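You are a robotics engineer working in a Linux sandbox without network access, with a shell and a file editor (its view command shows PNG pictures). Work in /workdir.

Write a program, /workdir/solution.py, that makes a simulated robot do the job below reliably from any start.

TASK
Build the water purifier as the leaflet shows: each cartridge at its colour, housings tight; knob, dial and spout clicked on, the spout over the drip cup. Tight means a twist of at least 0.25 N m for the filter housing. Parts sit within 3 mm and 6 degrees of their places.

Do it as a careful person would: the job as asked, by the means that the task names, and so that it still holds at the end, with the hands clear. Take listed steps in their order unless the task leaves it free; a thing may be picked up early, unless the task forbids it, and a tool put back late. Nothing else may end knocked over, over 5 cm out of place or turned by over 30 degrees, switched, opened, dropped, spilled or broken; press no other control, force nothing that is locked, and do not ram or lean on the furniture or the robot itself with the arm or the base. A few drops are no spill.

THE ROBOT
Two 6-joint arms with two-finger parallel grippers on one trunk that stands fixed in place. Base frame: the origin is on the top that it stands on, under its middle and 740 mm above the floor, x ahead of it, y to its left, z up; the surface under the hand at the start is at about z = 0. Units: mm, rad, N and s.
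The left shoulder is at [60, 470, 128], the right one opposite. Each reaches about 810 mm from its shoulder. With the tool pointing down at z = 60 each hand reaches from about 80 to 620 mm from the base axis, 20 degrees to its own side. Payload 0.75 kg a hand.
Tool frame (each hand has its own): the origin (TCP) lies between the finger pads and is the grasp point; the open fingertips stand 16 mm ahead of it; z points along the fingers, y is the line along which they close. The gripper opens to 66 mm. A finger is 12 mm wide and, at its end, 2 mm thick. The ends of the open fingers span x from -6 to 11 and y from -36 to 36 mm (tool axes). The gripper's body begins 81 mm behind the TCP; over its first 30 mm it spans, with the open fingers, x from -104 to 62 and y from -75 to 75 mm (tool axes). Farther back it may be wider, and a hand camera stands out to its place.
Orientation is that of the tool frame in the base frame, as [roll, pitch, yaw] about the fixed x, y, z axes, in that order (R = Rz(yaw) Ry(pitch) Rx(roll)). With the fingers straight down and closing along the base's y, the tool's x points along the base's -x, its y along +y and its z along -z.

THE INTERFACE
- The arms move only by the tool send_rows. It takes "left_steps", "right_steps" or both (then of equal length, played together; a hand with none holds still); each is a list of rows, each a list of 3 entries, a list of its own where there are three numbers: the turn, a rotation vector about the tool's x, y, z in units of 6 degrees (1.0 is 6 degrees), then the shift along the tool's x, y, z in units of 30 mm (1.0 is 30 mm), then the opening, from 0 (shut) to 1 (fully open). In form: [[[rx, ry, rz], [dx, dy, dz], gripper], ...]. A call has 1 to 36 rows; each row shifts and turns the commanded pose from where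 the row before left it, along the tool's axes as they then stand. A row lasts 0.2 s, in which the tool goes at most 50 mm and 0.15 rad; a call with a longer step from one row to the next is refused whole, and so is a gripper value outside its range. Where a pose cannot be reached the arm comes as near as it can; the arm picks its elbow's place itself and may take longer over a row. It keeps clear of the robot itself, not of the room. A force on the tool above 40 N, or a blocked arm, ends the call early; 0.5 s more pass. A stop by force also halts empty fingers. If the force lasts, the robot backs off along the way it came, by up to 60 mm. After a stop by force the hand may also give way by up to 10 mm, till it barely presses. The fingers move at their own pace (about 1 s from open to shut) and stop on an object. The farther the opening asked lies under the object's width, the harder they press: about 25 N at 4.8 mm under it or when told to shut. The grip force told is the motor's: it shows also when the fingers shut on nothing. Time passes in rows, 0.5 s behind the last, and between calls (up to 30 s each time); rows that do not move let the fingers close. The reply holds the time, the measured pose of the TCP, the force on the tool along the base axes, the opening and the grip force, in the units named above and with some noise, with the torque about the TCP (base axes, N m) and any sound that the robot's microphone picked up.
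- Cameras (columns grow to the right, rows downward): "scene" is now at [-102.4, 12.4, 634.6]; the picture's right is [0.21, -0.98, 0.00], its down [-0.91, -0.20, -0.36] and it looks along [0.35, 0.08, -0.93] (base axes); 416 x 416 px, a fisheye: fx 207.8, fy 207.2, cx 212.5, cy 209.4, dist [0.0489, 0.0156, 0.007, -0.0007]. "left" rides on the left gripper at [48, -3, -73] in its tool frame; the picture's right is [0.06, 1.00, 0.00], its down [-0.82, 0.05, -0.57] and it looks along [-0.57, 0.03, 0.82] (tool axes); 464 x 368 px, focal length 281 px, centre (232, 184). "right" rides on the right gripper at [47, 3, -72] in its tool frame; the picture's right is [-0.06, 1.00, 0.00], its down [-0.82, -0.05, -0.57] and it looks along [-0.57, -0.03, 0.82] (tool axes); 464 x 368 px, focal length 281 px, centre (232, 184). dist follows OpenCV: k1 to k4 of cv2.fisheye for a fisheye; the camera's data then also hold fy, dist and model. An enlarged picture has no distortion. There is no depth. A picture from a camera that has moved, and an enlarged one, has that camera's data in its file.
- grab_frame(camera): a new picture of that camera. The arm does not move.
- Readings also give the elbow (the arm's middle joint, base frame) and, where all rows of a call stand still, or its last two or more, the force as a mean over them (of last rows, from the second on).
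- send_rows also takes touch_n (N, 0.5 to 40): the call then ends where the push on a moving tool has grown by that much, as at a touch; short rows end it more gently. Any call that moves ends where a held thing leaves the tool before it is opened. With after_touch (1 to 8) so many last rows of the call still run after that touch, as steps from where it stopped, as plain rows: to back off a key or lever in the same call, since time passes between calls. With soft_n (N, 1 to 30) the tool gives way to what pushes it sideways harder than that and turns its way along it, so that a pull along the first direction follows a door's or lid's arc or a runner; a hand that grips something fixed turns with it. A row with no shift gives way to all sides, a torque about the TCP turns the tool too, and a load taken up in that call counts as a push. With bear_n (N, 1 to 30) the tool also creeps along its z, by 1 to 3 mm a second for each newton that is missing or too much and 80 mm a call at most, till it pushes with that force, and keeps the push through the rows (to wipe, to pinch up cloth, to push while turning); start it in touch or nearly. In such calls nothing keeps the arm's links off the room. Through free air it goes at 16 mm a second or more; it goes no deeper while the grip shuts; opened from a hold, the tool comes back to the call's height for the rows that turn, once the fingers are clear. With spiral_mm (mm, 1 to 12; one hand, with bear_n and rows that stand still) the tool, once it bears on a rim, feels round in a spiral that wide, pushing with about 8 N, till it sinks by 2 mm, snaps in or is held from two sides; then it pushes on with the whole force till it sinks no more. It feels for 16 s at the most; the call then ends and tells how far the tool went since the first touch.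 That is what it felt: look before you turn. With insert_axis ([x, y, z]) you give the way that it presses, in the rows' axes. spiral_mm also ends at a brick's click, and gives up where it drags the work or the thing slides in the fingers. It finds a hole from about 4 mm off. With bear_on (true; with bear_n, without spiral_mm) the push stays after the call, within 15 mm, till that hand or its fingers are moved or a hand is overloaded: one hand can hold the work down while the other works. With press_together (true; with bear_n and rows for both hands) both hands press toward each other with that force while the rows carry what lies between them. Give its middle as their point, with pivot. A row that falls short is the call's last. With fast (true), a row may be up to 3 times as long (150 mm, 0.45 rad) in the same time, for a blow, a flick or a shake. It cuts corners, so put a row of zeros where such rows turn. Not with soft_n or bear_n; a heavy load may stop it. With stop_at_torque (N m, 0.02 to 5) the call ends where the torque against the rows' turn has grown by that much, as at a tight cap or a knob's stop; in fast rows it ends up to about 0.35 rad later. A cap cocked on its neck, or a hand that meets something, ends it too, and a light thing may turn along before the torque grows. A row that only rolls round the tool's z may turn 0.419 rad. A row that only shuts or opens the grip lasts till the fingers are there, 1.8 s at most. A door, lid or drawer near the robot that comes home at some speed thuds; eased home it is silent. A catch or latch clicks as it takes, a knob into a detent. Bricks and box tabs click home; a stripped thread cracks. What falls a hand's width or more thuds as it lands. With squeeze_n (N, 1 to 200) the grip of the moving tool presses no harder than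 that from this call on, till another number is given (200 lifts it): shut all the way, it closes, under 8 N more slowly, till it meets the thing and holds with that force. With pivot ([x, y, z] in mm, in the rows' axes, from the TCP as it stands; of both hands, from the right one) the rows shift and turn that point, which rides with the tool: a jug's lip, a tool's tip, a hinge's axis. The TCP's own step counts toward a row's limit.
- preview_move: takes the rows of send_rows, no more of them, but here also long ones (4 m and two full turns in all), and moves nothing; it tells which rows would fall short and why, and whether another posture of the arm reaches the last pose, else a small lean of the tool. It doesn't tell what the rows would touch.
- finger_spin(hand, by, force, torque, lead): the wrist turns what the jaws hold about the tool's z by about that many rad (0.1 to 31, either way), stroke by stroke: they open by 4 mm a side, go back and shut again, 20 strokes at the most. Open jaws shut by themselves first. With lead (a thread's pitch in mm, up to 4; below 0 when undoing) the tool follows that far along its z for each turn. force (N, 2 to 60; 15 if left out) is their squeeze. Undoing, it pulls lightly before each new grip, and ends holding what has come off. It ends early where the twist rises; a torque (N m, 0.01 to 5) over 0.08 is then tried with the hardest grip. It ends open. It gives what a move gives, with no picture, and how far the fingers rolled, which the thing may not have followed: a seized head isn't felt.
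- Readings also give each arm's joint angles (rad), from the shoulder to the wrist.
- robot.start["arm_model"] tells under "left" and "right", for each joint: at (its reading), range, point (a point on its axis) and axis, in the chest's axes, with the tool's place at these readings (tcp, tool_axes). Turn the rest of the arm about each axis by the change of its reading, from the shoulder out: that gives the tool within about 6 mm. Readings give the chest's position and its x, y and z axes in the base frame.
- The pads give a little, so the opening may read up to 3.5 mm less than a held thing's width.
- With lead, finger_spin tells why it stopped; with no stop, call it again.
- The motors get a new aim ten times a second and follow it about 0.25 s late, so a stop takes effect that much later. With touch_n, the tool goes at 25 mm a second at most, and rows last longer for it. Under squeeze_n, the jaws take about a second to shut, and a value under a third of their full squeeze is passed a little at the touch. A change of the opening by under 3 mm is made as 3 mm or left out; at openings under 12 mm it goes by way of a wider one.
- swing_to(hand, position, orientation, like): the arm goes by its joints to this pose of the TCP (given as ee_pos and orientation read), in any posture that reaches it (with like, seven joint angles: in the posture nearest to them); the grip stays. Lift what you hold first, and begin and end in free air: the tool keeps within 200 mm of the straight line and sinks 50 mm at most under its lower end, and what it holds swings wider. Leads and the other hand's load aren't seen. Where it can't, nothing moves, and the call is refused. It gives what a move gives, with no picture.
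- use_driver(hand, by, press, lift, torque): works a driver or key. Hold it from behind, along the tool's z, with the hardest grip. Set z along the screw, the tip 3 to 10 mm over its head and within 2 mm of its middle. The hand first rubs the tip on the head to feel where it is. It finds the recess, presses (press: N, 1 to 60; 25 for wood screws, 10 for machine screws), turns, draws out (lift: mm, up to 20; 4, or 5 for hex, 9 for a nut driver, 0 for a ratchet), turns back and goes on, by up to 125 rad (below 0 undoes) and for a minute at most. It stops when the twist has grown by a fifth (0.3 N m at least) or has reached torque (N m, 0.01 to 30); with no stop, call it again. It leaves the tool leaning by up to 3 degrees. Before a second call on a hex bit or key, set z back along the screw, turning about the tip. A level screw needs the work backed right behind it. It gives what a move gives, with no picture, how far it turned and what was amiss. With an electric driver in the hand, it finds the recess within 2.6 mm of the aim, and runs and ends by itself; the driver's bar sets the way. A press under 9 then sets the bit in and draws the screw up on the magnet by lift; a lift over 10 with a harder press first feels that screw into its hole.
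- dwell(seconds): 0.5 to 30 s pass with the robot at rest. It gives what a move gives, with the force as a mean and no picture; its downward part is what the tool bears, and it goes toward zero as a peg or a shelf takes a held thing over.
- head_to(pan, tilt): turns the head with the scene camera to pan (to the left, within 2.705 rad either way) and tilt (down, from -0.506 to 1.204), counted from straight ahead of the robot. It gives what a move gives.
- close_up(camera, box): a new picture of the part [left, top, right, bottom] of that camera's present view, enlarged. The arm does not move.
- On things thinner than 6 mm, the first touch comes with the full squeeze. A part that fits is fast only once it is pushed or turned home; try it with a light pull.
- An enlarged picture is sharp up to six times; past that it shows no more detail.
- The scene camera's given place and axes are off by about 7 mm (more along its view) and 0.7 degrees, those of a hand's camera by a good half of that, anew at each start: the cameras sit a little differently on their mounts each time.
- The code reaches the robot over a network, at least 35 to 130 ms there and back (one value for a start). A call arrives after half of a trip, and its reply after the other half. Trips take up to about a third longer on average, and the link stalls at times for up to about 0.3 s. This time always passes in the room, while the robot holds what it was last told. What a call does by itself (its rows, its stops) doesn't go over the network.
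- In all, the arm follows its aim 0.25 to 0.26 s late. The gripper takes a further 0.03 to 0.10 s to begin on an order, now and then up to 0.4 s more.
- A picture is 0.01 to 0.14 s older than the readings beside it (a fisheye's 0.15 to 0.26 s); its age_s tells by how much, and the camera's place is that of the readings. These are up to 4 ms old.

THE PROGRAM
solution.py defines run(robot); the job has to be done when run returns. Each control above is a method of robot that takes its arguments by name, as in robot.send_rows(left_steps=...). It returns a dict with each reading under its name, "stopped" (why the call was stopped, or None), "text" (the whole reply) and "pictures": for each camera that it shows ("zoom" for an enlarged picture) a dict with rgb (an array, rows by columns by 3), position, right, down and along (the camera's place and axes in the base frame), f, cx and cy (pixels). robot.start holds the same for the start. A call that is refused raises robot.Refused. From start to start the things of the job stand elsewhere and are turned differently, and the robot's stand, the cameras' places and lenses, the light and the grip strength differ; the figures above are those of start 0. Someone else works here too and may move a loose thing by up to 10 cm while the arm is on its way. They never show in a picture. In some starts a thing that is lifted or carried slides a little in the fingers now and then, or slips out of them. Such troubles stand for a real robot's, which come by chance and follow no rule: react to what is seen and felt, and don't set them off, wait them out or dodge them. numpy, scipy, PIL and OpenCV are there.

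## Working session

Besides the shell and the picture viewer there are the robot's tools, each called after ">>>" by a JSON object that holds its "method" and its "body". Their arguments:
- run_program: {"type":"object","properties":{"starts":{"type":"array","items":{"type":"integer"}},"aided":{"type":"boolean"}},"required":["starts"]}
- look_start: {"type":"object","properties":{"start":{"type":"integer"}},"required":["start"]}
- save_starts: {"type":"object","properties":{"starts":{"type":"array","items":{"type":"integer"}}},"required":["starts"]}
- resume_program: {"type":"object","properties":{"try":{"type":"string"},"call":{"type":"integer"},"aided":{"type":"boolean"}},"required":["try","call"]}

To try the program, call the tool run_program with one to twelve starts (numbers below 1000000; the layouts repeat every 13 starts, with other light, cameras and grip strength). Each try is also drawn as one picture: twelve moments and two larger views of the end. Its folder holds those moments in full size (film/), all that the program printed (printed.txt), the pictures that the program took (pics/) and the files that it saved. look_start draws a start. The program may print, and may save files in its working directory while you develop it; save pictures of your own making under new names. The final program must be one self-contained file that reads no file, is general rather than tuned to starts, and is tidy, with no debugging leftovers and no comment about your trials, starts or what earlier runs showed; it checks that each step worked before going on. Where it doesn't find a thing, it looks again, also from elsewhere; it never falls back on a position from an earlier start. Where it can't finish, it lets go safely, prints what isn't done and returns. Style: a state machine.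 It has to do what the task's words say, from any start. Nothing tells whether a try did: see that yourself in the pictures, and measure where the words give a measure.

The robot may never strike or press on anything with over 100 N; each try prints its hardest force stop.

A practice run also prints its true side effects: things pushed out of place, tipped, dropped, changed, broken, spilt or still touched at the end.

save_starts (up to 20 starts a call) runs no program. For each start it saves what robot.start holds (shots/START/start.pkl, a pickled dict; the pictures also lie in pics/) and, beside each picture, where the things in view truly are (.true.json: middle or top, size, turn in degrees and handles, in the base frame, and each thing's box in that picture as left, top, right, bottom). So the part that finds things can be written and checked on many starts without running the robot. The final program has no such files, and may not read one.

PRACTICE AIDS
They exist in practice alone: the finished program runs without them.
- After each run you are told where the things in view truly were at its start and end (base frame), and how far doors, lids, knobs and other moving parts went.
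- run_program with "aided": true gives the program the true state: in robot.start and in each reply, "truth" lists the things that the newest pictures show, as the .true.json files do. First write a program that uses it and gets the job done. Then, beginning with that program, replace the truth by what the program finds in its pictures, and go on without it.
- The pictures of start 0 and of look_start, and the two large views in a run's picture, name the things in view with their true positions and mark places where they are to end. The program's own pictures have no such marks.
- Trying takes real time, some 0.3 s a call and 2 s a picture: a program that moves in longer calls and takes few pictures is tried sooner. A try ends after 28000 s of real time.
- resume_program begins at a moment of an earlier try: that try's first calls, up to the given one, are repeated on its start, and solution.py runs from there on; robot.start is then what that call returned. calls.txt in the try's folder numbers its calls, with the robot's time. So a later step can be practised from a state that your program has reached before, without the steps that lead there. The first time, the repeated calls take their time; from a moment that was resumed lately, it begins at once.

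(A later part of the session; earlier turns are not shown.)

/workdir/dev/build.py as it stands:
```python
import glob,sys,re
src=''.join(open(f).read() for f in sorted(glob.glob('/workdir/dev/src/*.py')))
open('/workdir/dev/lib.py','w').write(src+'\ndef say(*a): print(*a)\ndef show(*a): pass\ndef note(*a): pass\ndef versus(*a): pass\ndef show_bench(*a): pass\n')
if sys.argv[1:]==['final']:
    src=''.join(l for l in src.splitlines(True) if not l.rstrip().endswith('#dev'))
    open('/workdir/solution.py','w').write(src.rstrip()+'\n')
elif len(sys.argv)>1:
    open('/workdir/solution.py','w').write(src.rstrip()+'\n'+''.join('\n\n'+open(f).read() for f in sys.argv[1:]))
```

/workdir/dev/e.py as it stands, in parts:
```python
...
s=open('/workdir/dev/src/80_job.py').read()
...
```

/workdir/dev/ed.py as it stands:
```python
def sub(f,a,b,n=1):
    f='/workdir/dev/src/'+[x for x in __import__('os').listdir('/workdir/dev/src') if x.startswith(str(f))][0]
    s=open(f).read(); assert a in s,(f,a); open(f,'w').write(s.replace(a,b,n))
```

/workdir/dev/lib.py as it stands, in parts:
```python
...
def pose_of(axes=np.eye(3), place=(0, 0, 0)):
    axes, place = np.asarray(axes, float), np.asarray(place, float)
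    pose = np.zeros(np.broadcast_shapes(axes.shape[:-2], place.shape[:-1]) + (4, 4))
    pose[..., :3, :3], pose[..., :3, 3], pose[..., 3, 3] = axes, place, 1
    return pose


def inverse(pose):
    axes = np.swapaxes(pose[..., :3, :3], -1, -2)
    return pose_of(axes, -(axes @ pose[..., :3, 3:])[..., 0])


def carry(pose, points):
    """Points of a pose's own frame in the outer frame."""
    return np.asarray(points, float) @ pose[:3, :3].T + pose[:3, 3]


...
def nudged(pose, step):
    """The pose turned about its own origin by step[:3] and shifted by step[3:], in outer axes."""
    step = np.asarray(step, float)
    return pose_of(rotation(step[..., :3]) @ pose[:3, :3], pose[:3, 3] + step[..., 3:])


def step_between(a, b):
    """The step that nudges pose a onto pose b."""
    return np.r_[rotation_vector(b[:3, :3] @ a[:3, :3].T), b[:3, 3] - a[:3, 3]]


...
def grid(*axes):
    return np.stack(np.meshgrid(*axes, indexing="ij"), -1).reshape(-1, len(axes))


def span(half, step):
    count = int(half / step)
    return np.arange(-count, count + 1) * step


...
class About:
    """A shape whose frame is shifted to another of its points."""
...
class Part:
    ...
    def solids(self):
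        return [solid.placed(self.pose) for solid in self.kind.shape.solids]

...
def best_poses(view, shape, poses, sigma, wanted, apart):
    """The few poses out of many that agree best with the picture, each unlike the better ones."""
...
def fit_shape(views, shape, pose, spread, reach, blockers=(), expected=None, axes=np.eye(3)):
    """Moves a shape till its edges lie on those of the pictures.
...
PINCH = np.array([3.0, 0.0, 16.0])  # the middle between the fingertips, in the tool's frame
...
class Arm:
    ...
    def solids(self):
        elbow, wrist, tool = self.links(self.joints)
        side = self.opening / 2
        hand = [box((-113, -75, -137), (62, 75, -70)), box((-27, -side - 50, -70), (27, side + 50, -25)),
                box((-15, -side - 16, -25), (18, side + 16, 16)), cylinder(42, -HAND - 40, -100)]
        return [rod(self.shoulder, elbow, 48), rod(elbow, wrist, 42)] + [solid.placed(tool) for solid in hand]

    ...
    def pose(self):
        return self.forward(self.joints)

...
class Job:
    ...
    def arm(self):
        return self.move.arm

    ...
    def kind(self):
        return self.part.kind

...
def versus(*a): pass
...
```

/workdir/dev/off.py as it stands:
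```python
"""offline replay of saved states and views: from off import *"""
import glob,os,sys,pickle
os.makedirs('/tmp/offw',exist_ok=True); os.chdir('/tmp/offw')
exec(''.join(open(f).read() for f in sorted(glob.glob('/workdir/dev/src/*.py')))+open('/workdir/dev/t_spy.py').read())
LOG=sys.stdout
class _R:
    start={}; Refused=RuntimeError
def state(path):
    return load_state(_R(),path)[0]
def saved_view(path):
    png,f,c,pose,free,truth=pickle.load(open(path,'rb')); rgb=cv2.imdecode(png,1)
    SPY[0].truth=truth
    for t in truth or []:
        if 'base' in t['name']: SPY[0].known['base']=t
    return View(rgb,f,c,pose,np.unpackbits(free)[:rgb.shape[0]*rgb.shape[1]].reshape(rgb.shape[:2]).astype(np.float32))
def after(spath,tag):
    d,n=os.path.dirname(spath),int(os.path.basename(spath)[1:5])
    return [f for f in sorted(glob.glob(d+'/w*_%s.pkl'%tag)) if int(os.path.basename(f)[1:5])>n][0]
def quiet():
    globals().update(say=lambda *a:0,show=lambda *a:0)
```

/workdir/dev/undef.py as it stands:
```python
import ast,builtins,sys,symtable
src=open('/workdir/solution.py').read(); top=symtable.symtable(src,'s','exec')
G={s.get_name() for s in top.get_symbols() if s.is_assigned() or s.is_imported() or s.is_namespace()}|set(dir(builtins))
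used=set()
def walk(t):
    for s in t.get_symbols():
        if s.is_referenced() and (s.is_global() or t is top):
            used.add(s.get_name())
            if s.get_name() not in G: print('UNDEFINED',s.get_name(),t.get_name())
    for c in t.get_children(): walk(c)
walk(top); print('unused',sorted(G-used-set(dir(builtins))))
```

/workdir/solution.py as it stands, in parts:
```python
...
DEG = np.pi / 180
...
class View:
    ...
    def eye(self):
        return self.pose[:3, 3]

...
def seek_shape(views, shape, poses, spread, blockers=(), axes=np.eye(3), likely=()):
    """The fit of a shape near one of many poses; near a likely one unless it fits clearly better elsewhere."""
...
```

```bash
cd /workdir/runs/060_start98; python3 ../../dev/mont.py 3 0.9 v0678_grip.jpg v0681_grip.jpg v0753_grip.jpg v0788_grip.jpg v0723_grip.jpg v0726_grip.jpg; sed -n 1,135p ../../dev/src/20_shapes.py
```

```text
# ------------------------------------------------------------------ shapes
# A shape tells the edges that an eye sees of it, as rows of
# (x, y, z, direction along the edge, direction out of the edge's dark side, weight, kind).

ANY_EDGE, DARK_INSIDE, DARK_LINE = 0, 1, 2


def edge_rows(points, along, out=0.0, weight=1.0, kind=ANY_EDGE):
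    rows = np.zeros((len(points), 11))
    rows[:, :3], rows[:, 3:6], rows[:, 6:9], rows[:, 9], rows[:, 10] = points, along, out, weight, kind
    return rows


def line_edge(start, end, pitch, **looks):
    along = np.subtract(end, start)
    count = max(2, int(np.linalg.norm(along) / pitch))
    share = (np.arange(count)[:, None] + 0.5) / count
    return edge_rows(np.add(start, share * along), unit(along), **looks)


def sides(half):
    """Of a rectangle's sides: the outward and the lengthwise direction, the distance and the half length."""
    return [(sign * out, along, reach, length) for sign in (-1, 1)
            for out, along, reach, length in ((X_AXIS, Y_AXIS, *half), (Y_AXIS, X_AXIS, *half[::-1]))]


class Lathe:
    """A turned shape. Its profile (radius, height, how plainly that corner shows) runs
    outward along the bottom, up the outside and inward over the top. Its colour is
    sampled on a cylinder within it (radius, lowest and highest point). If its outline is alike
    from both ends, a mark tells them apart: that end (1 is the top), two radii, and the least contrast between them."""
    round = True

    def __init__(self, profile, kind=ANY_EDGE, pitch=2.5, within=(0, 0, 0), mark=None):
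        self.profile = np.array(profile, float)
        self.kind, self.pitch, self.mark = kind, pitch, mark
        corners = self.profile[:, :2]
        self.radius, self.height = corners.max(0)
        self.centre, self.size = UP * self.height / 2, np.hypot(2 * self.radius, self.height)
        run = np.roll(corners, -1, 0) - corners
        self.normals = unit(np.stack([run[:, 1], -run[:, 0]], 1))
        self.solids = self.blinds = [cylinder(self.radius, 0, self.height)]
        bore = corners[:, 0].min()
        if bore > self.height / 2:
            wall = carry(pose_of(place=self.centre), turn(2, np.arange(13) * 30 * DEG)[..., 0] * (bore + self.radius) / 2)
            self.blinds = [rod(a, b, np.hypot(self.radius - bore, self.height) / 2.4) for a, b in zip(wall, wall[1:])]
        angles = np.arange(34) * 2.4
        self.samples = np.c_[within[0] * np.cos(angles), within[0] * np.sin(angles), np.linspace(*within[1:], 34)]
        section = np.zeros((int(self.height * 8) + 16, int(self.radius * 8) + 16), np.uint8)
        cv2.fillPoly(section, [np.round(corners * 8 + (0, 8)).astype(np.int32)], 1)
        self.section = cv2.erode(section, np.ones((5, 5), np.uint8))

    def hidden(self, points, eye):
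        steps = np.geomspace(0.7, 2 * self.radius + self.height, 28)[:, None, None]
        p = points + steps * unit(eye - points)
        row = np.clip(p[..., 2] * 8 + 8.5, 0, self.section.shape[0] - 1).astype(int)
        column = np.clip(np.hypot(p[..., 0], p[..., 1]) * 8 + 0.5, 0, self.section.shape[1] - 1).astype(int)
        return self.section[row, column].any(0)

    def edges(self, eye):
        rows = []
        away, bearing = np.hypot(eye[0], eye[1]), np.arctan2(eye[1], eye[0])
        for i, (r, z, plain) in enumerate(self.profile):
            before, after = self.normals[i - 1], self.normals[i]
            if r > 0 and plain >= 0:
                a = np.linspace(0, 2 * np.pi, max(12, int(2 * np.pi * r / self.pitch)), endpoint=False)
                out = np.stack([np.cos(a), np.sin(a), 0 * a], 1)
                sight = np.stack([out @ eye - r, np.full(len(a), eye[2] - z)], 1)
                faces = (sight @ before > 0).astype(int) + (sight @ after > 0)
                convex = before[0] * after[1] - before[1] * after[0] > 0
                outline = (faces == 1) & convex
                weight = np.where(outline, 1.0, plain * (faces == 2))
                outer = outline & (r >= self.radius - 2)
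                circle = edge_rows(r * out + z * UP, np.cross(UP, out), out, weight, self.kind * outer)
                rows.append(circle[weight > 0])
            r2, z2 = self.profile[(i + 1) % len(self.profile), :2]
            if after[0] > 0.9 and z2 - z > self.pitch:
                reach = (r - after[1] * (eye[2] - z) / after[0]) / max(away, 1e-6)
                for side in (-1, 1) if abs(reach) < 1 else ():
                    a = bearing + side * np.arccos(reach)
                    out = np.array([np.cos(a), np.sin(a), 0])
                    rows.append(line_edge(r * out + z * UP, r2 * out + z2 * UP, self.pitch, out=out,
                                          kind=self.kind * (r >= self.radius - 2)))
        rows = np.concatenate(rows)
        return rows[~self.hidden(rows[:, :3], eye)]


class ClearLathe(Lathe):
    """A clear turned shape on an opaque nut. The edges of the nut and of the hollow show through it."""

    def __init__(self, profile, hollow, nut, within):
        super().__init__(profile, within=within)
        self.hollow, self.nut = hollow, nut
        self.solids, self.blinds = self.solids + nut.solids, nut.blinds
        self.radius = nut.radius

    def edges(self, eye):
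        nut, rows = self.nut.edges(eye), super().edges(eye)
        if np.linalg.norm(eye) < 500:  # from farther off the wall's two edges run into one
            nut[:, 9] *= 0.6
            rows = np.concatenate([rows, self.hollow.edges(eye)])
        return np.concatenate([rows[~self.nut.hidden(rows[:, :3], eye)], nut])


DECK = 26.0
HEAD = Lathe([(0, 0, 0), (22.6, 0, 0), (23.5, 14.7, 0), (7.3, 14.7, 0), (7.3, 27.8, 0.2), (5.3, 30, 0.3), (0, 30, 0)],
             DARK_INSIDE)
POST = Lathe([(0, 0, 0), (9, 0, 0), (9, 2, 0), (4, 2, 0), (4, 11.8, 0.2), (0, 11.8, 0)], DARK_INSIDE, 1.5)
STUB = Lathe([(0, 0, 0), (8.7, 0, 0), (8.7, 10.3, 0.2), (6, 10.3, 0), (6, 25, 0.2), (0, 25, 0)], DARK_INSIDE, 1.5)
SPIGOT = Lathe([(0, 10.3, -1), (6, 10.3, -1), (6, 23.5, -1), (0, 23.5, -1)], pitch=0.8)  # what the collar leaves bare
STUB_IN_COLLAR = Lathe([(0, 0, 0), (18, 0, 0), (18, 8, 0.5), (16, 10, 0.5), (9.2, 10, 0.7), (6, 10.3, 0.3), (6, 25, 0.2),
                        (0, 25, 0)], pitch=1.2)
SEAT = Lathe([(27.7, 0, -1), (30, 0, -1), (30, 5, 0.3), (28, 5, 0.3)], pitch=5)


class PurifierBase:
    """The base: x runs along it toward the spout, y toward the heads, and z = 0 is the table."""
    round = False
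    half = (162.0, 75.0)
    heads = [np.array([x, 35.0, DECK]) for x in (-115.0, -31.0, 53.0)]
    labels = [np.array([x, -8.0, DECK]) for x in (-115.0, -31.0, 53.0)]
    dial_post = np.array([-115.0, -43.0, DECK])
    knob_post = np.array([49.0, -43.0, DECK])
    stub = np.array([127.0, 35.0, DECK])
    seat = np.array([122.0, -34.0, DECK])

    def __init__(self):
        self.features = [(HEAD, at) for at in self.heads] + [
            (POST, self.dial_post), (POST, self.knob_post), (STUB, self.stub), (SEAT, self.seat)]
        self.bosses = [cylinder(23.4, DECK, DECK + 15, at[:2]) for at in self.heads]
        self.bosses += [cylinder(7.3, DECK, DECK + 30, at[:2]) for at in self.heads]
        self.bosses += [cylinder(8, DECK, DECK + 25, self.stub[:2])]
        self.bosses += [cylinder(4.5, DECK, DECK + 12, at[:2]) for at in (self.dial_post, self.knob_post)]
        self.solids = [box((-162, -75, 0), (162, 75, DECK)), cylinder(30, 0, DECK + 5, self.seat[:2])] + self.bosses
```

View /tmp/a.png

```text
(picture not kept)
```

```bash
cd /workdir/dev; sed -n 60,255p src/30_vision.py
```

```text
        if "fine" not in self.cache:
            self.cache["fine"] = self.slopes(1.0)
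        return self.cache["fine"]

    def directions(self, sigma):
        """Per pixel, whatever the contrast: the edge's doubled and its signed direction."""
        if sigma not in self.cache:
            energy, bright, grain = self.slopes(sigma)
            scale = energy[..., :1] + np.float32(grain)
            self.cache[sigma] = np.dstack([energy[..., 1:] / scale,
                                           bright[..., :2] / np.sqrt(scale) * self.free[..., None]])
        return self.cache[sigma]


def in_picture(view, poses, edges):
    """Pixels, depths and unit normals (out of the dark side) of a shape's edges at one or more poses."""
    relative = inverse(view.pose) @ poses
    axes = np.swapaxes(relative[..., :3, :3], -1, -2).astype(np.float32)
    points = edges[:, :3].astype(np.float32) @ axes + relative[..., None, :3, 3].astype(np.float32)
    depth = np.maximum(points[..., 2:], 1.0)
    flat = points[..., :2] / depth
    along, out = (edges[:, i:i + 3].astype(np.float32) @ axes for i in (3, 6))
    along, out = along[..., :2] - flat * along[..., 2:], out[..., :2] - flat * out[..., 2:]
    normal = unit(np.stack([along[..., 1], -along[..., 0]], -1))
    normal *= np.where((normal * out).sum(-1, keepdims=True) < 0, -1, 1)
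    return view.centre + view.f * flat, depth[..., 0], normal


def doubled(normal):
    return np.stack([normal[..., 0] ** 2 - normal[..., 1] ** 2, 2 * normal[..., 0] * normal[..., 1]], -1)


def agreement(view, shape, poses, sigma, count):
    """How well the picture's edges run along the shape's, for many poses at once (at most 1)."""
    poses = poses.copy()
    eyes = np.einsum("nji,nj->ni", poses[:, :3, :3], view.eye - poses[:, :3, 3])
    if shape.round:
        poses[:, :3, :3] = poses[:, :3, :3] @ turn(2, np.arctan2(eyes[:, 1], eyes[:, 0]))
        eyes = np.stack([np.hypot(eyes[:, 0], eyes[:, 1]), 0 * eyes[:, 0], eyes[:, 2]], 1)
    keys = np.round(unit(eyes) * 5).astype(int) @ (1, 16, 256)
    scores = np.zeros(len(poses))
    for key in np.unique(keys):
        members = np.flatnonzero(keys == key)
        edges = shape.edges(eyes[members].mean(0))
        edges = edges[edges[:, 10] != DARK_LINE]
        shares = np.cumsum(edges[:, 9]) / edges[:, 9].sum()
        edges = edges[np.searchsorted(shares, (np.arange(count) + 0.5) / count)]
        for some in np.array_split(members, 1 + len(members) * count // 50000):
            pixels, _, normal = in_picture(view, poses[some], edges)
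            found = look_up(view.directions(sigma), pixels)
            score = (found[..., :2] * doubled(normal)).sum(-1)
            wrong_way = (edges[:, 10] == DARK_INSIDE) & ((found[..., 2:] * normal).sum(-1) < 0)
            scores[some] = np.where(wrong_way, 0, np.maximum(score, -0.2)).mean(1)
    return scores


def promising(view, shape, poses, sigma):
    """The poses that a rough look at the picture does not rule out."""
    if len(poses) <= 3000:
        return poses
    return poses[np.argsort(-agreement(view, shape, poses, sigma, 20))[:max(3000, len(poses) // 25)]]


def best_poses(view, shape, poses, sigma, wanted, apart):
    """The few poses out of many that agree best with the picture, each unlike the better ones."""
    poses = promising(view, shape, poses, sigma)
    if not len(poses):
        return []
    poses = poses[np.argsort(-agreement(view, shape, poses, sigma, 100))]
    marks = poses[:, :3, 3:] + poses[:, :3, :3] @ np.diag([0.0 if shape.round else 60.0, 0.0, 60.0])
    chosen, left = [], np.ones(len(poses), bool)
    while left.any() and len(chosen) < wanted:
        i = np.argmax(left)
        chosen.append(pose_of(Rotation.from_matrix(poses[i, :3, :3]).as_matrix(), poses[i, :3, 3]))
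        left &= np.linalg.norm(marks - marks[i], axis=1).max(1) > apart
    return chosen


@dataclass
class Fit:
    """A shape's pose and how well a picture bears it out."""
    pose: np.ndarray
    found: float = 0.0    # the share of its visible edges that were found there
    outline: float = 0.0  # the same for its outline alone
    worst: float = 0.0    # the same for the direction of edges in which the fewest were found
    visible: float = 0.0  # the share of its edges that is visible
    information: np.ndarray = field(default_factory=lambda: np.zeros((6, 6)))

    @property
    def evenness(self):
        """1 if edges were found all round; less if they mostly run one way, as along any straight border."""
        return min(self.worst / (0.55 * self.found + 1e-9), 1)


def edge_candidates(view, edges, pixels, normal, reach):
    """For each edge point: the offsets (px) along its normal of the best few edges, and their strengths."""
    energy, bright, grain = view.fine_slopes()
    step = 0.5 if reach < 8 else 1.0
    offsets = span(reach + 1, step)
    line = pixels[:, None] + offsets[:, None] * normal[:, None]
    found, shade = look_up(energy, line), look_up(bright, line)
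    aligned = (found[..., 1:] * doubled(normal)[:, None]).sum(-1)
    height = np.sqrt(np.maximum(found[..., 0] + aligned, 0) / 2)
    strength = np.maximum(aligned, 0) / (found[..., 0] + grain)
    rising = (shade[..., :2] * normal[:, None]).sum(-1) > 0
    strength[(edges[:, 10:] == DARK_INSIDE) & ~rising] = 0
    thin = edges[:, 10] == DARK_LINE
    height[thin] = -shade[thin, :, 2]
    k = int(2 / step)
    dip = np.roll(shade[thin, :, 2], k, 1) + np.roll(shade[thin, :, 2], -k, 1) - 2 * shade[thin, :, 2]
    strength[thin] = np.maximum(dip, 0) ** 2 / (dip ** 2 + 16 * grain)
    before, here, after = height[:, :-2], height[:, 1:-1], height[:, 2:]
    places = offsets[1:-1] + step * 0.5 * (after - before) / np.maximum(2 * here - before - after, 1e-6)
    strength = (strength[:, 1:-1] * ((here > before) & (here >= after))) ** 2
    contrast = np.where(thin[:, None], 1.0, here) * (strength > 0)
    strength *= (contrast / np.maximum(contrast.max(1, keepdims=True), 1e-6)) ** 0.3
    best = np.argsort(-strength, 1)[:, :5]
    strength = np.take_along_axis(strength, best, 1)
    return np.take_along_axis(places, best, 1) * (strength > 0), strength


def fit_shape(views, shape, pose, spread, reach, blockers=(), expected=None, axes=np.eye(3)):
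    """Moves a shape till its edges lie on those of the pictures.

    spread: how far it may turn (three angles) and shift (three lengths) from the expected pose,
    about and along the given axes. reach: how far off its edges may be at first, in mm."""
    expected = pose if expected is None else expected
    both = np.kron(np.eye(2), axes)
    prior = both @ np.diag(1 / np.square(spread)) @ both.T
    result = Fit(pose)
    for reach in [reach * 0.55 ** i for i in range(int(np.log(max(reach, 0.6) / 0.6) / 0.6) + 1)] + [0.0]:
        measured, total = [], 0.0
        for view in views:
            edges = shape.edges(carry(inverse(pose), view.eye))
            total += edges[:, 9].sum()
            edges = edges[view.shows(carry(pose, edges[:, :3]))]
            for solid in blockers:
                edges = edges[~solid.hides(carry(pose, edges[:, :3]), view.eye, 1.5)]
            if len(edges) < 6:
                continue
            pixels, depth, normal = in_picture(view, pose, edges)
            scale = view.f / np.median(depth)
            width = np.clip(reach * scale / 2, max(0.8, 0.15 * scale), 25)
            places, strength = edge_candidates(view, edges, pixels, normal, 2.5 * width)
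            measured.append((view, edges, pixels, normal, places, strength, width, np.hypot(1.0, 0.2 * scale)))
        if not measured:
            return Fit(pose)
        for _ in range(4):
            information, pull, found, visible = np.zeros((6, 6)), np.zeros(6), np.zeros(8), np.full(8, 1e-9)
            for view, edges, pixels, normal, places, strength, width, noise in measured:
                points = carry(pose, edges[:, :3])
                now, depth = view.project(points)
                misses = places - ((now - pixels) * normal).sum(1, keepdims=True)
                belief = strength * np.exp(-0.5 * (misses / width) ** 2)
                sure = belief.sum(1) / (belief.sum(1) + 0.15)
                miss = (belief * misses).sum(1) / (belief.sum(1) + 1e-9)
                lean = -((now - view.centre) * normal).sum(1, keepdims=True)
                slope = np.hstack([normal * view.f, lean]) / depth[:, None] @ view.pose[:3, :3].T
                jacobian = np.hstack([np.cross(points - pose[:3, 3], slope), slope])
                weighted = jacobian.T * (edges[:, 9] * sure / max(noise, width / 2) ** 2)
                information += weighted @ jacobian
                pull += weighted @ miss
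                sectors = (normal @ turn(2, np.arange(6) * 30 * DEG)[:, :2, 0].T).T ** 4
                weights = np.vstack([edges[:, 9], edges[:, 9] == 1, edges[:, 9] * sectors])
                found += weights @ np.minimum(belief.max(1) / 0.5, 1)
                visible += weights.sum(1)
            pose = nudged(pose, np.linalg.solve(information + prior, pull + prior @ step_between(pose, expected)))
        shares = found / visible
        result = Fit(pose, *shares[:2], shares[2:].min(), visible[0] / total, information)
    return result


def shows_other_end(view, shape, pose):
    """Whether the end of a marked shape that faces the camera is not the one that the pose would have there."""
    marked, inner, outer, least = shape.mark
    facing = unit(carry(inverse(pose), view.eye) - shape.centre)[2]
    spokes = turn(2, np.arange(36) * 10 * DEG)[:, None, :, 0] * np.arange(inner, outer, 0.3)[:, None]
    spokes = carry(pose, spokes + UP * shape.height * (facing > 0))
    spokes = spokes[view.shows(spokes).all(1)]
    if abs(facing) < 0.3 or len(spokes) < 12:
        return False
    shades = np.log(look_up(blurred(view.rgb.min(2) + view.rgb.mean(2), 1.5), view.project(spokes)[0]) + 16)
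    contrast = np.median(np.abs(shades[:, 6:] - shades[:, :-6]).max(1))
    say('face %.2f contrast %.3f' % (facing, contrast))  #dev
    return (contrast > least) != (facing * marked > 0)


def seek_shape(views, shape, poses, spread, blockers=(), axes=np.eye(3), likely=()):
    """The fit of a shape near one of many poses; near a likely one unless it fits clearly better elsewhere."""
    starts = [(pose, reach, 0.1) for pose in likely for reach in (2.5, 0.8)]
    starts += [(pose, 2.5, 0.0) for pose in best_poses(views[0], shape, poses, 1.0, 10, 2.5)]
    fits = [(fit_shape(views, shape, pose, spread, reach, blockers, axes=axes), bonus) for pose, reach, bonus in starts]
    say('   seek', ' '.join('%.2f' % fit.outline for fit, _ in fits))  #dev
    return max(fits, key=lambda pair: 0.8 * pair[0].outline + 0.2 * pair[0].found + pair[1])[0]
```

```bash
cd /workdir/dev; cat > q4.py <<'E'
from off import *
quiet()
half=int(sys.argv[1]); t0=time.time()
ds=['/workdir/runs/060_start98']*(half==0)+sorted(glob.glob('/workdir/runs/060_start*')+glob.glob('/workdir/runs/057_start*'))[half::2]
n=0
for d in ds:
    for f in sorted(glob.glob(d+'/s*_align.pkl')):
        if time.time()-t0>420: print('n',n); sys.exit()
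        job=state(f)
        if job.kind.long or job.grip is None: continue
        try: w=after(f,'grip'); view=saved_view(w)
        except Exception: continue
        if int(os.path.basename(w)[1:5])-int(os.path.basename(f)[1:5])>4: continue
        tool, pinch = job.arm.pose, pose_of(place=carry(inverse(job.grip), PINCH))
        shape = About(job.kind.shape, pinch[:3, 3])
        slides = span(min(job.kind.shape.height / 2 + 4, 24), 1.5)
        guesses = tool @ nudged(job.grip @ pinch, grid([0], span(0.4, 0.04), [0], slides, [0], slides))
        sway = 0.05 if job.kind.wall else 0.015
        like=tool@job.grip@pinch
        starts=[(like,2.5,.1),(like,.8,.1)]+[(p,2.5,0) for p in best_poses(view,shape,guesses,1.0,10,2.5)]
        fits=[(fit_shape([view],shape,p,[sway,0.04,sway,2,0.7,2],r,job.bench.solids(job.part),axes=tool[:3,:3]),b) for p,r,b in starts]
        a=max(fits,key=lambda q:.8*q[0].outline+.2*q[0].found+q[1])[0]
        b=max(fits,key=lambda q:(.8*q[0].outline+.2*q[0].found)*(.5+.5*q[0].evenness)+q[1])[0]
        n+=1
        ea,eb=(versus(job,x.pose@inverse(pinch)) for x in (a,b))
        if np.linalg.norm(step_between(a.pose,b.pose)[3:])>1 or abs(ea[3]-ea[4])>4 or b.evenness<.6:
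            print(d[-11:],os.path.basename(f)[1:5],job.part.name,'old %.2f e%.2f'%(a.outline,a.evenness),ea,'new %.2f e%.2f'%(b.outline,b.evenness),eb,flush=True)
print('n',n)
E
(python3 q4.py 0 > /tmp/q40.txt 2>&1 &) ; python3 q4.py 1 > /tmp/q41.txt 2>&1; sleep 8; cat /tmp/q40.txt /tmp/q41.txt | cut -c1-200
```

```text
060_start98 0527 month dial old 0.77 e1.00 [ 1.7 -2.5 -1.8  0.9  8. ] new 0.77 e1.00 [ 1.7 -2.5 -1.8  0.9  8. ]
060_start98 0679 drip cup old 0.94 e0.99 [ 1.1 -0.6 16.7  8.3  0. ] new 0.94 e0.99 [ 1.1 -0.6 16.7  8.3  0. ]
057_start85 0590 month dial old 0.64 e1.00 [ 2.3 -6.7 -1.4  0.6  9. ] new 0.64 e1.00 [ 2.3 -6.7 -1.4  0.6  9. ]
057_start87 0685 drip grille old 0.96 e1.00 [ 1.4  2.5 -3.3  0.1  5. ] new 0.96 e1.00 [ 1.4  2.5 -3.3  0.1  5. ]
057_start92 0730 flow knob old 0.60 e1.00 [ 0.7 -1.2 -0.3  0.4 13. ] new 0.60 e1.00 [ 0.7 -1.2 -0.3  0.4 13. ]
060_start94 0236 carbon cartridge old 0.84 e1.00 [ -1.2   2.   -2.3   2.  179. ] new 0.84 e1.00 [ -1.2   2.   -2.3   2.  179. ]
060_start98 0527 month dial old 0.77 e1.00 [ 1.7 -2.5 -1.8  0.9  8. ] new 0.77 e1.00 [ 1.7 -2.5 -1.8  0.9  8. ]
060_start98 0679 drip cup old 0.94 e0.99 [ 1.1 -0.6 16.7  8.3  0. ] new 0.94 e0.99 [ 1.1 -0.6 16.7  8.3  0. ]
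060_start97 0698 flow knob old 0.65 e1.00 [ 0.8  0.5  1.   1.8 11. ] new 0.65 e1.00 [ 0.8  0.5  1.   1.8 11. ]
n 110
```

```bash
cd /workdir/dev; cat > q5.py <<'E'
import glob,re,numpy as np
def arr(s): return np.array([float(x) for x in s.split()])
for d in sorted(glob.glob('/workdir/runs/0[456]*_start*')):
    try: L=open(d+'/log.txt').read().split('\n')
    except Exception: continue
    name=''
    for i,l in enumerate(L):
        if l.startswith('PLAN'): name=' '.join(l.split()[1:3])
        m=re.match(r'grip (\S+)/(\S+) vis \S+ \[(.*?)\] opening \S+ truth \[(.*?)\] before \[(.*?)\]',l)
        if m and L[i-1].startswith('   seek'):
            sk=arr(L[i-1][7:]); s=arr(m[3]); a=arr(m[4]); b=arr(m[5])
            if max(sk[:2])<float(m[2])-0.08 and 'spout r' not in name and 'spout l' not in name and 'housing' not in name:
                print(d[14:],name,'likely %.2f best %s'%(max(sk[:2]),m[2]),'slide %.0f° %.0fmm'%(np.linalg.norm(s[:3]),np.linalg.norm(s[3:])),'err now %.0f/%.0f° before %.0f/%.0f°'%(np.linalg.norm(a[:3]),abs(a[3]-a[4]),np.linalg.norm(b[:3]),abs(b[3]-b[4])))
E
python3 q5.py | tail -70
```

```text
043_start62 carbon cartridge likely 0.77 best 0.88 slide 0° 1mm err now 3/1° before 3/1°
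043_start62 drip grille likely 0.78 best 0.94 slide 0° 2mm err now 2/1° before 2/1°
046_start64 drip grille likely 0.77 best 0.95 slide 1° 1mm err now 1/1° before 2/0°
046_start66 membrane cartridge likely 0.83 best 0.95 slide 0° 1mm err now 1/0° before 1/0°
046_start68 carbon cartridge likely 0.80 best 0.95 slide 0° 1mm err now 2/1° before 2/1°
046_start68 drip grille likely 0.83 best 0.99 slide 0° 1mm err now 1/0° before 2/0°
046_start71 drip grille likely 0.81 best 1.00 slide 3° 9mm err now 10/2° before 3/1°
046_start72 sealing ring likely 0.68 best 0.96 slide 11° 2mm err now 2/1° before 4/12°
046_start73 sediment cartridge likely 0.65 best 0.77 slide 3° 1mm err now 2/2° before 2/1°
047_start3000 drip cup likely 0.40 best 0.70 slide 1° 6mm err now 3/0° before 5/1°
047_start3003 drip cup likely 0.10 best 0.59 slide 2° 12mm err now 4/0° before 12/2°
047_start3012 drip grille likely 0.23 best 0.83 slide 1° 3mm err now 3/0° before 5/0°
050_start4001 month dial likely 0.64 best 0.77 slide 14° 1mm err now 2/154° before 2/168°
050_start4007 spout collar likely 0.48 best 0.59 slide 22° 5mm err now 3/136° before 4/157°
051_start6000 month dial likely 0.72 best 0.86 slide 4° 4mm err now 8/176° before 4/178°
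051_start6000 flow knob likely 0.75 best 0.92 slide 2° 18mm err now 19/176° before 2/178°
051_start6002 flow knob likely 0.85 best 0.98 slide 6° 2mm err now 3/6° before 1/1°
051_start6007 month dial likely 0.67 best 0.78 slide 0° 1mm err now 3/0° before 3/1°
052_start4009 flow knob likely 0.62 best 0.85 slide 9° 1mm err now 2/1° before 2/8°
052_start4011 drip cup likely 0.62 best 0.76 slide 19° 1mm err now 2/18° before 1/1°
052_start5001 sealing ring likely 0.31 best 0.95 slide 4° 3mm err now 2/1° before 5/3°
052_start5001 sealing ring likely 0.31 best 1.00 slide 0° 3mm err now 2/0° before 5/0°
052_start5002 sealing ring likely 0.29 best 0.95 slide 2° 4mm err now 3/0° before 6/2°
052_start6501 spout collar likely 0.48 best 0.72 slide 8° 7mm err now 5/172° before 3/177°
052_start6501 spout collar likely 0.45 best 0.55 slide 10° 8mm err now 7/16° before 11/6°
052_start6501 spout collar likely 0.55 best 0.75 slide 6° 8mm err now 7/9° before 7/3°
052_start6509 drip cup likely 0.44 best 0.77 slide 8° 15mm err now 5/169° before 12/177°
052_start6509 drip cup likely 0.71 best 0.82 slide 1° 14mm err now 20/10° before 6/8°
052_start6509 drip grille likely 0.74 best 0.86 slide 10° 1mm err now 4/10° before 4/0°
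053_start75 sealing ring likely 0.41 best 0.98 slide 1° 3mm err now 2/0° before 4/0°
053_start76 sealing ring likely 0.32 best 0.93 slide 8° 3mm err now 1/0° before 2/8°
053_start79 sealing ring likely 0.26 best 0.95 slide 3° 4mm err now 1/3° before 4/0°
053_start80 drip grille likely 0.61 best 0.74 slide 6° 2mm err now 2/0° before 2/3°
053_start81 sealing ring likely 0.37 best 0.99 slide 3° 3mm err now 2/0° before 4/2°
053_start81 flow knob likely 0.66 best 0.92 slide 0° 5mm err now 2/1° before 6/1°
053_start82 sealing ring likely 0.33 best 0.96 slide 10° 1mm err now 5/1° before 4/10°
053_start82 sealing ring likely 0.31 best 1.00 slide 1° 4mm err now 3/0° before 4/1°
057_start83 sealing ring likely 0.35 best 0.98 slide 1° 3mm err now 2/0° before 1/0°
057_start84 sealing ring likely 0.32 best 1.00 slide 23° 7mm err now 2/0° before 9/23°
057_start84 drip grille likely 0.84 best 0.93 slide 0° 4mm err now 2/0° before 5/0°
057_start85 month dial likely 0.64 best 0.81 slide 9° 2mm err now 5/9° before 3/0°
057_start85 drip cup likely 0.73 best 0.94 slide 10° 21mm err now 20/10° before 2/0°
057_start85 drip cup likely 0.08 best 0.79 slide 10° 20mm err now 1/1° before 21/10°
057_start86 sealing ring likely 0.28 best 0.97 slide 24° 7mm err now 1/0° before 8/24°
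057_start86 sediment cartridge likely 0.68 best 0.79 slide 2° 2mm err now 2/2° before 2/1°
057_start88 sealing ring likely 0.34 best 0.97 slide 2° 3mm err now 1/1° before 2/1°
057_start90 drip cup likely 0.51 best 0.77 slide 1° 3mm err now 4/0° before 4/0°
057_start92 flow knob likely 0.73 best 0.85 slide 13° 4mm err now 4/13° before 8/0°
057_start92 drip cup likely 0.63 best 0.77 slide 2° 3mm err now 3/1° before 3/1°
060_start100 sealing ring likely 0.32 best 0.94 slide 1° 4mm err now 2/0° before 4/0°
060_start89 sealing ring likely 0.30 best 0.92 slide 7° 3mm err now 1/1° before 4/6°
060_start93 sealing ring likely 0.35 best 0.97 slide 1° 4mm err now 1/0° before 2/1°
060_start93 sealing ring likely 0.34 best 0.95 slide 2° 4mm err now 1/0° before 3/2°
060_start95 sealing ring likely 0.37 best 0.95 slide 4° 3mm err now 6/0° before 4/4°
060_start97 sealing ring likely 0.29 best 0.95 slide 2° 3mm err now 1/0° before 2/2°
060_start97 flow knob likely 0.71 best 0.82 slide 13° 3mm err now 3/13° before 1/0°
060_start97 drip grille likely 0.34 best 0.91 slide 4° 8mm err now 8/4° before 3/0°
060_start97 drip grille likely 0.71 best 0.91 slide 5° 7mm err now 2/0° before 9/3°
060_start98 sealing ring likely 0.79 best 0.97 slide 1° 3mm err now 4/0° before 5/0°
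060_start98 sealing ring likely 0.28 best 0.95 slide 3° 5mm err now 3/1° before 5/0°
060_start98 month dial likely 0.72 best 0.82 slide 8° 1mm err now 3/8° before 1/0°
060_start98 drip cup likely 0.63 best 0.93 slide 9° 18mm err now 17/8° before 2/0°
060_start98 drip cup likely 0.11 best 0.65 slide 8° 17mm err now 3/0° before 20/8°
060_start98 drip cup likely 0.75 best 0.95 slide 10° 16mm err now 15/10° before 2/0°
060_start98 drip cup likely 0.20 best 0.70 slide 10° 16mm err now 2/1° before 15/11°
060_start98 drip cup likely 0.74 best 0.91 slide 9° 18mm err now 16/10° before 3/0°
060_start98 drip cup likely 0.21 best 0.67 slide 10° 16mm err now 2/0° before 17/10°
060_start99 sealing ring likely 0.36 best 0.99 slide 3° 3mm err now 3/1° before 5/3°
060_start99 sealing ring likely 0.34 best 1.00 slide 1° 3mm err now 3/0° before 6/1°
060_start99 sediment cartridge likely 0.65 best 0.77 slide 2° 2mm err now 3/2° before 3/1°
```

```bash
cd /workdir/dev; cat > e.py <<'E'
from ed import sub
sub(30,'''def seek_shape(views, shape, poses, spread, blockers=(), axes=np.eye(3), likely=()):
    """The fit of a shape near one of many poses; near a likely one unless it fits clearly better elsewhere."""
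''','''def seek_shape(views, shape, poses, spread, blockers=(), axes=np.eye(3), likely=(), toll=0.0):
    """The fit of a shape near one of many poses; near a likely one unless it fits clearly better elsewhere.
    toll: what a fit loses for each mm and degree that it strays from the likely pose."""

    def merit(fit, bonus):
        strays = [np.linalg.norm(step_between(pose, fit.pose).reshape(2, 3), axis=1) / (DEG, 1) for pose in likely]
        return 0.8 * fit.outline + 0.2 * fit.found + bonus - toll * np.maximum(np.subtract(strays, 3), 0).sum()

''')
sub(30,"""    return max(fits, key=lambda pair: 0.8 * pair[0].outline + 0.2 * pair[0].found + pair[1])[0]
""","""    return max(fits, key=lambda pair: merit(*pair))[0]
""")
sub(80,"""                         tool[:3, :3], [tool @ self.grip @ pinch])
""","""                         tool[:3, :3], [tool @ self.grip @ pinch], 0.0 if self.kind.long else 0.012)
""")
E
python3 e.py; python3 undef.py; python3 build.py final; awk 'length>120{print FILENAME": "FNR": "$0}' /workdir/solution.py; sed -n 1,40p /workdir/solution.py
```

```text
unused ['io', 'sys']
/workdir/solution.py: 198:             wall = carry(pose_of(place=self.centre), turn(2, np.arange(13) * 30 * DEG)[..., 0] * (bore + self.radius) / 2)
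/workdir/solution.py: 264: STUB_IN_COLLAR = Lathe([(0, 0, 0), (18, 0, 0), (18, 8, 0.5), (16, 10, 0.5), (9.2, 10, 0.7), (6, 10.3, 0.3), (6, 25, 0.2),
/workdir/solution.py: 2204:         """Whether the fingertips would meet the cup's rim before the grille is well in. After some tries, it will do."""
/workdir/solution.py: 2385:             seat = seek_shape(views, STUB_IN_COLLAR, shifted(stub, around), [0.002] * 3 + [3, 3, 0.5], blockers, axes, [stub])
/workdir/solution.py: 2471:         looks = [(arm, pose[:2, 3], roll, 240) for pose in part.losses[-1:] for arm in self.rig.arms for roll in (1, -1)]
/workdir/solution.py: 2692:                 fit = self.sight(self.goal, 6, heights, 0.11 if self.kind in (SEAL, DRIP_GRILLE) else 0.02, expected=True)
/workdir/solution.py: 2703:             wedged = self.kind.straddle and np.linalg.norm(miss[3:5]) < 4 and fit.pose[2, 2] > (0.95 if self.kind is SEAL else 0.88)
"""Builds the three-stage water purifier of the leaflet.

The program finds the parts with the head camera, calibrates both arms on the
purifier's base, and then runs a state machine over the leaflet's steps. Each
part is looked at again by the hand before it is taken, measured in the
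fingers, brought over its place, felt home and checked.

Units are mm, rad and N. A pose is a 4 x 4 matrix in the robot's base frame.
"""
from contextlib import suppress
from dataclasses import dataclass, field
from functools import cache
from itertools import product

import cv2
import numpy as np
from scipy.optimize import least_squares
from scipy.spatial.transform import Rotation
from scipy.stats import theilslopes

# ---------------------------------------------------------------- geometry

X_AXIS, Y_AXIS, UP = np.eye(3)
DEG = np.pi / 180


def unit(v):
    return v / np.maximum(np.linalg.norm(v, axis=-1, keepdims=True), 1e-9)


def angle_between(a, b):
    return np.arccos(np.clip(np.sum(unit(a) * unit(b), axis=-1), -1, 1))


def turn(axis, angle):
    """Rotation matrices about coordinate axis 0, 1 or 2."""
    angle = np.asarray(angle, float)
    i, j = (axis + 1) % 3, (axis + 2) % 3
    m = np.zeros(angle.shape + (3, 3))
    m[..., axis, axis] = 1
```

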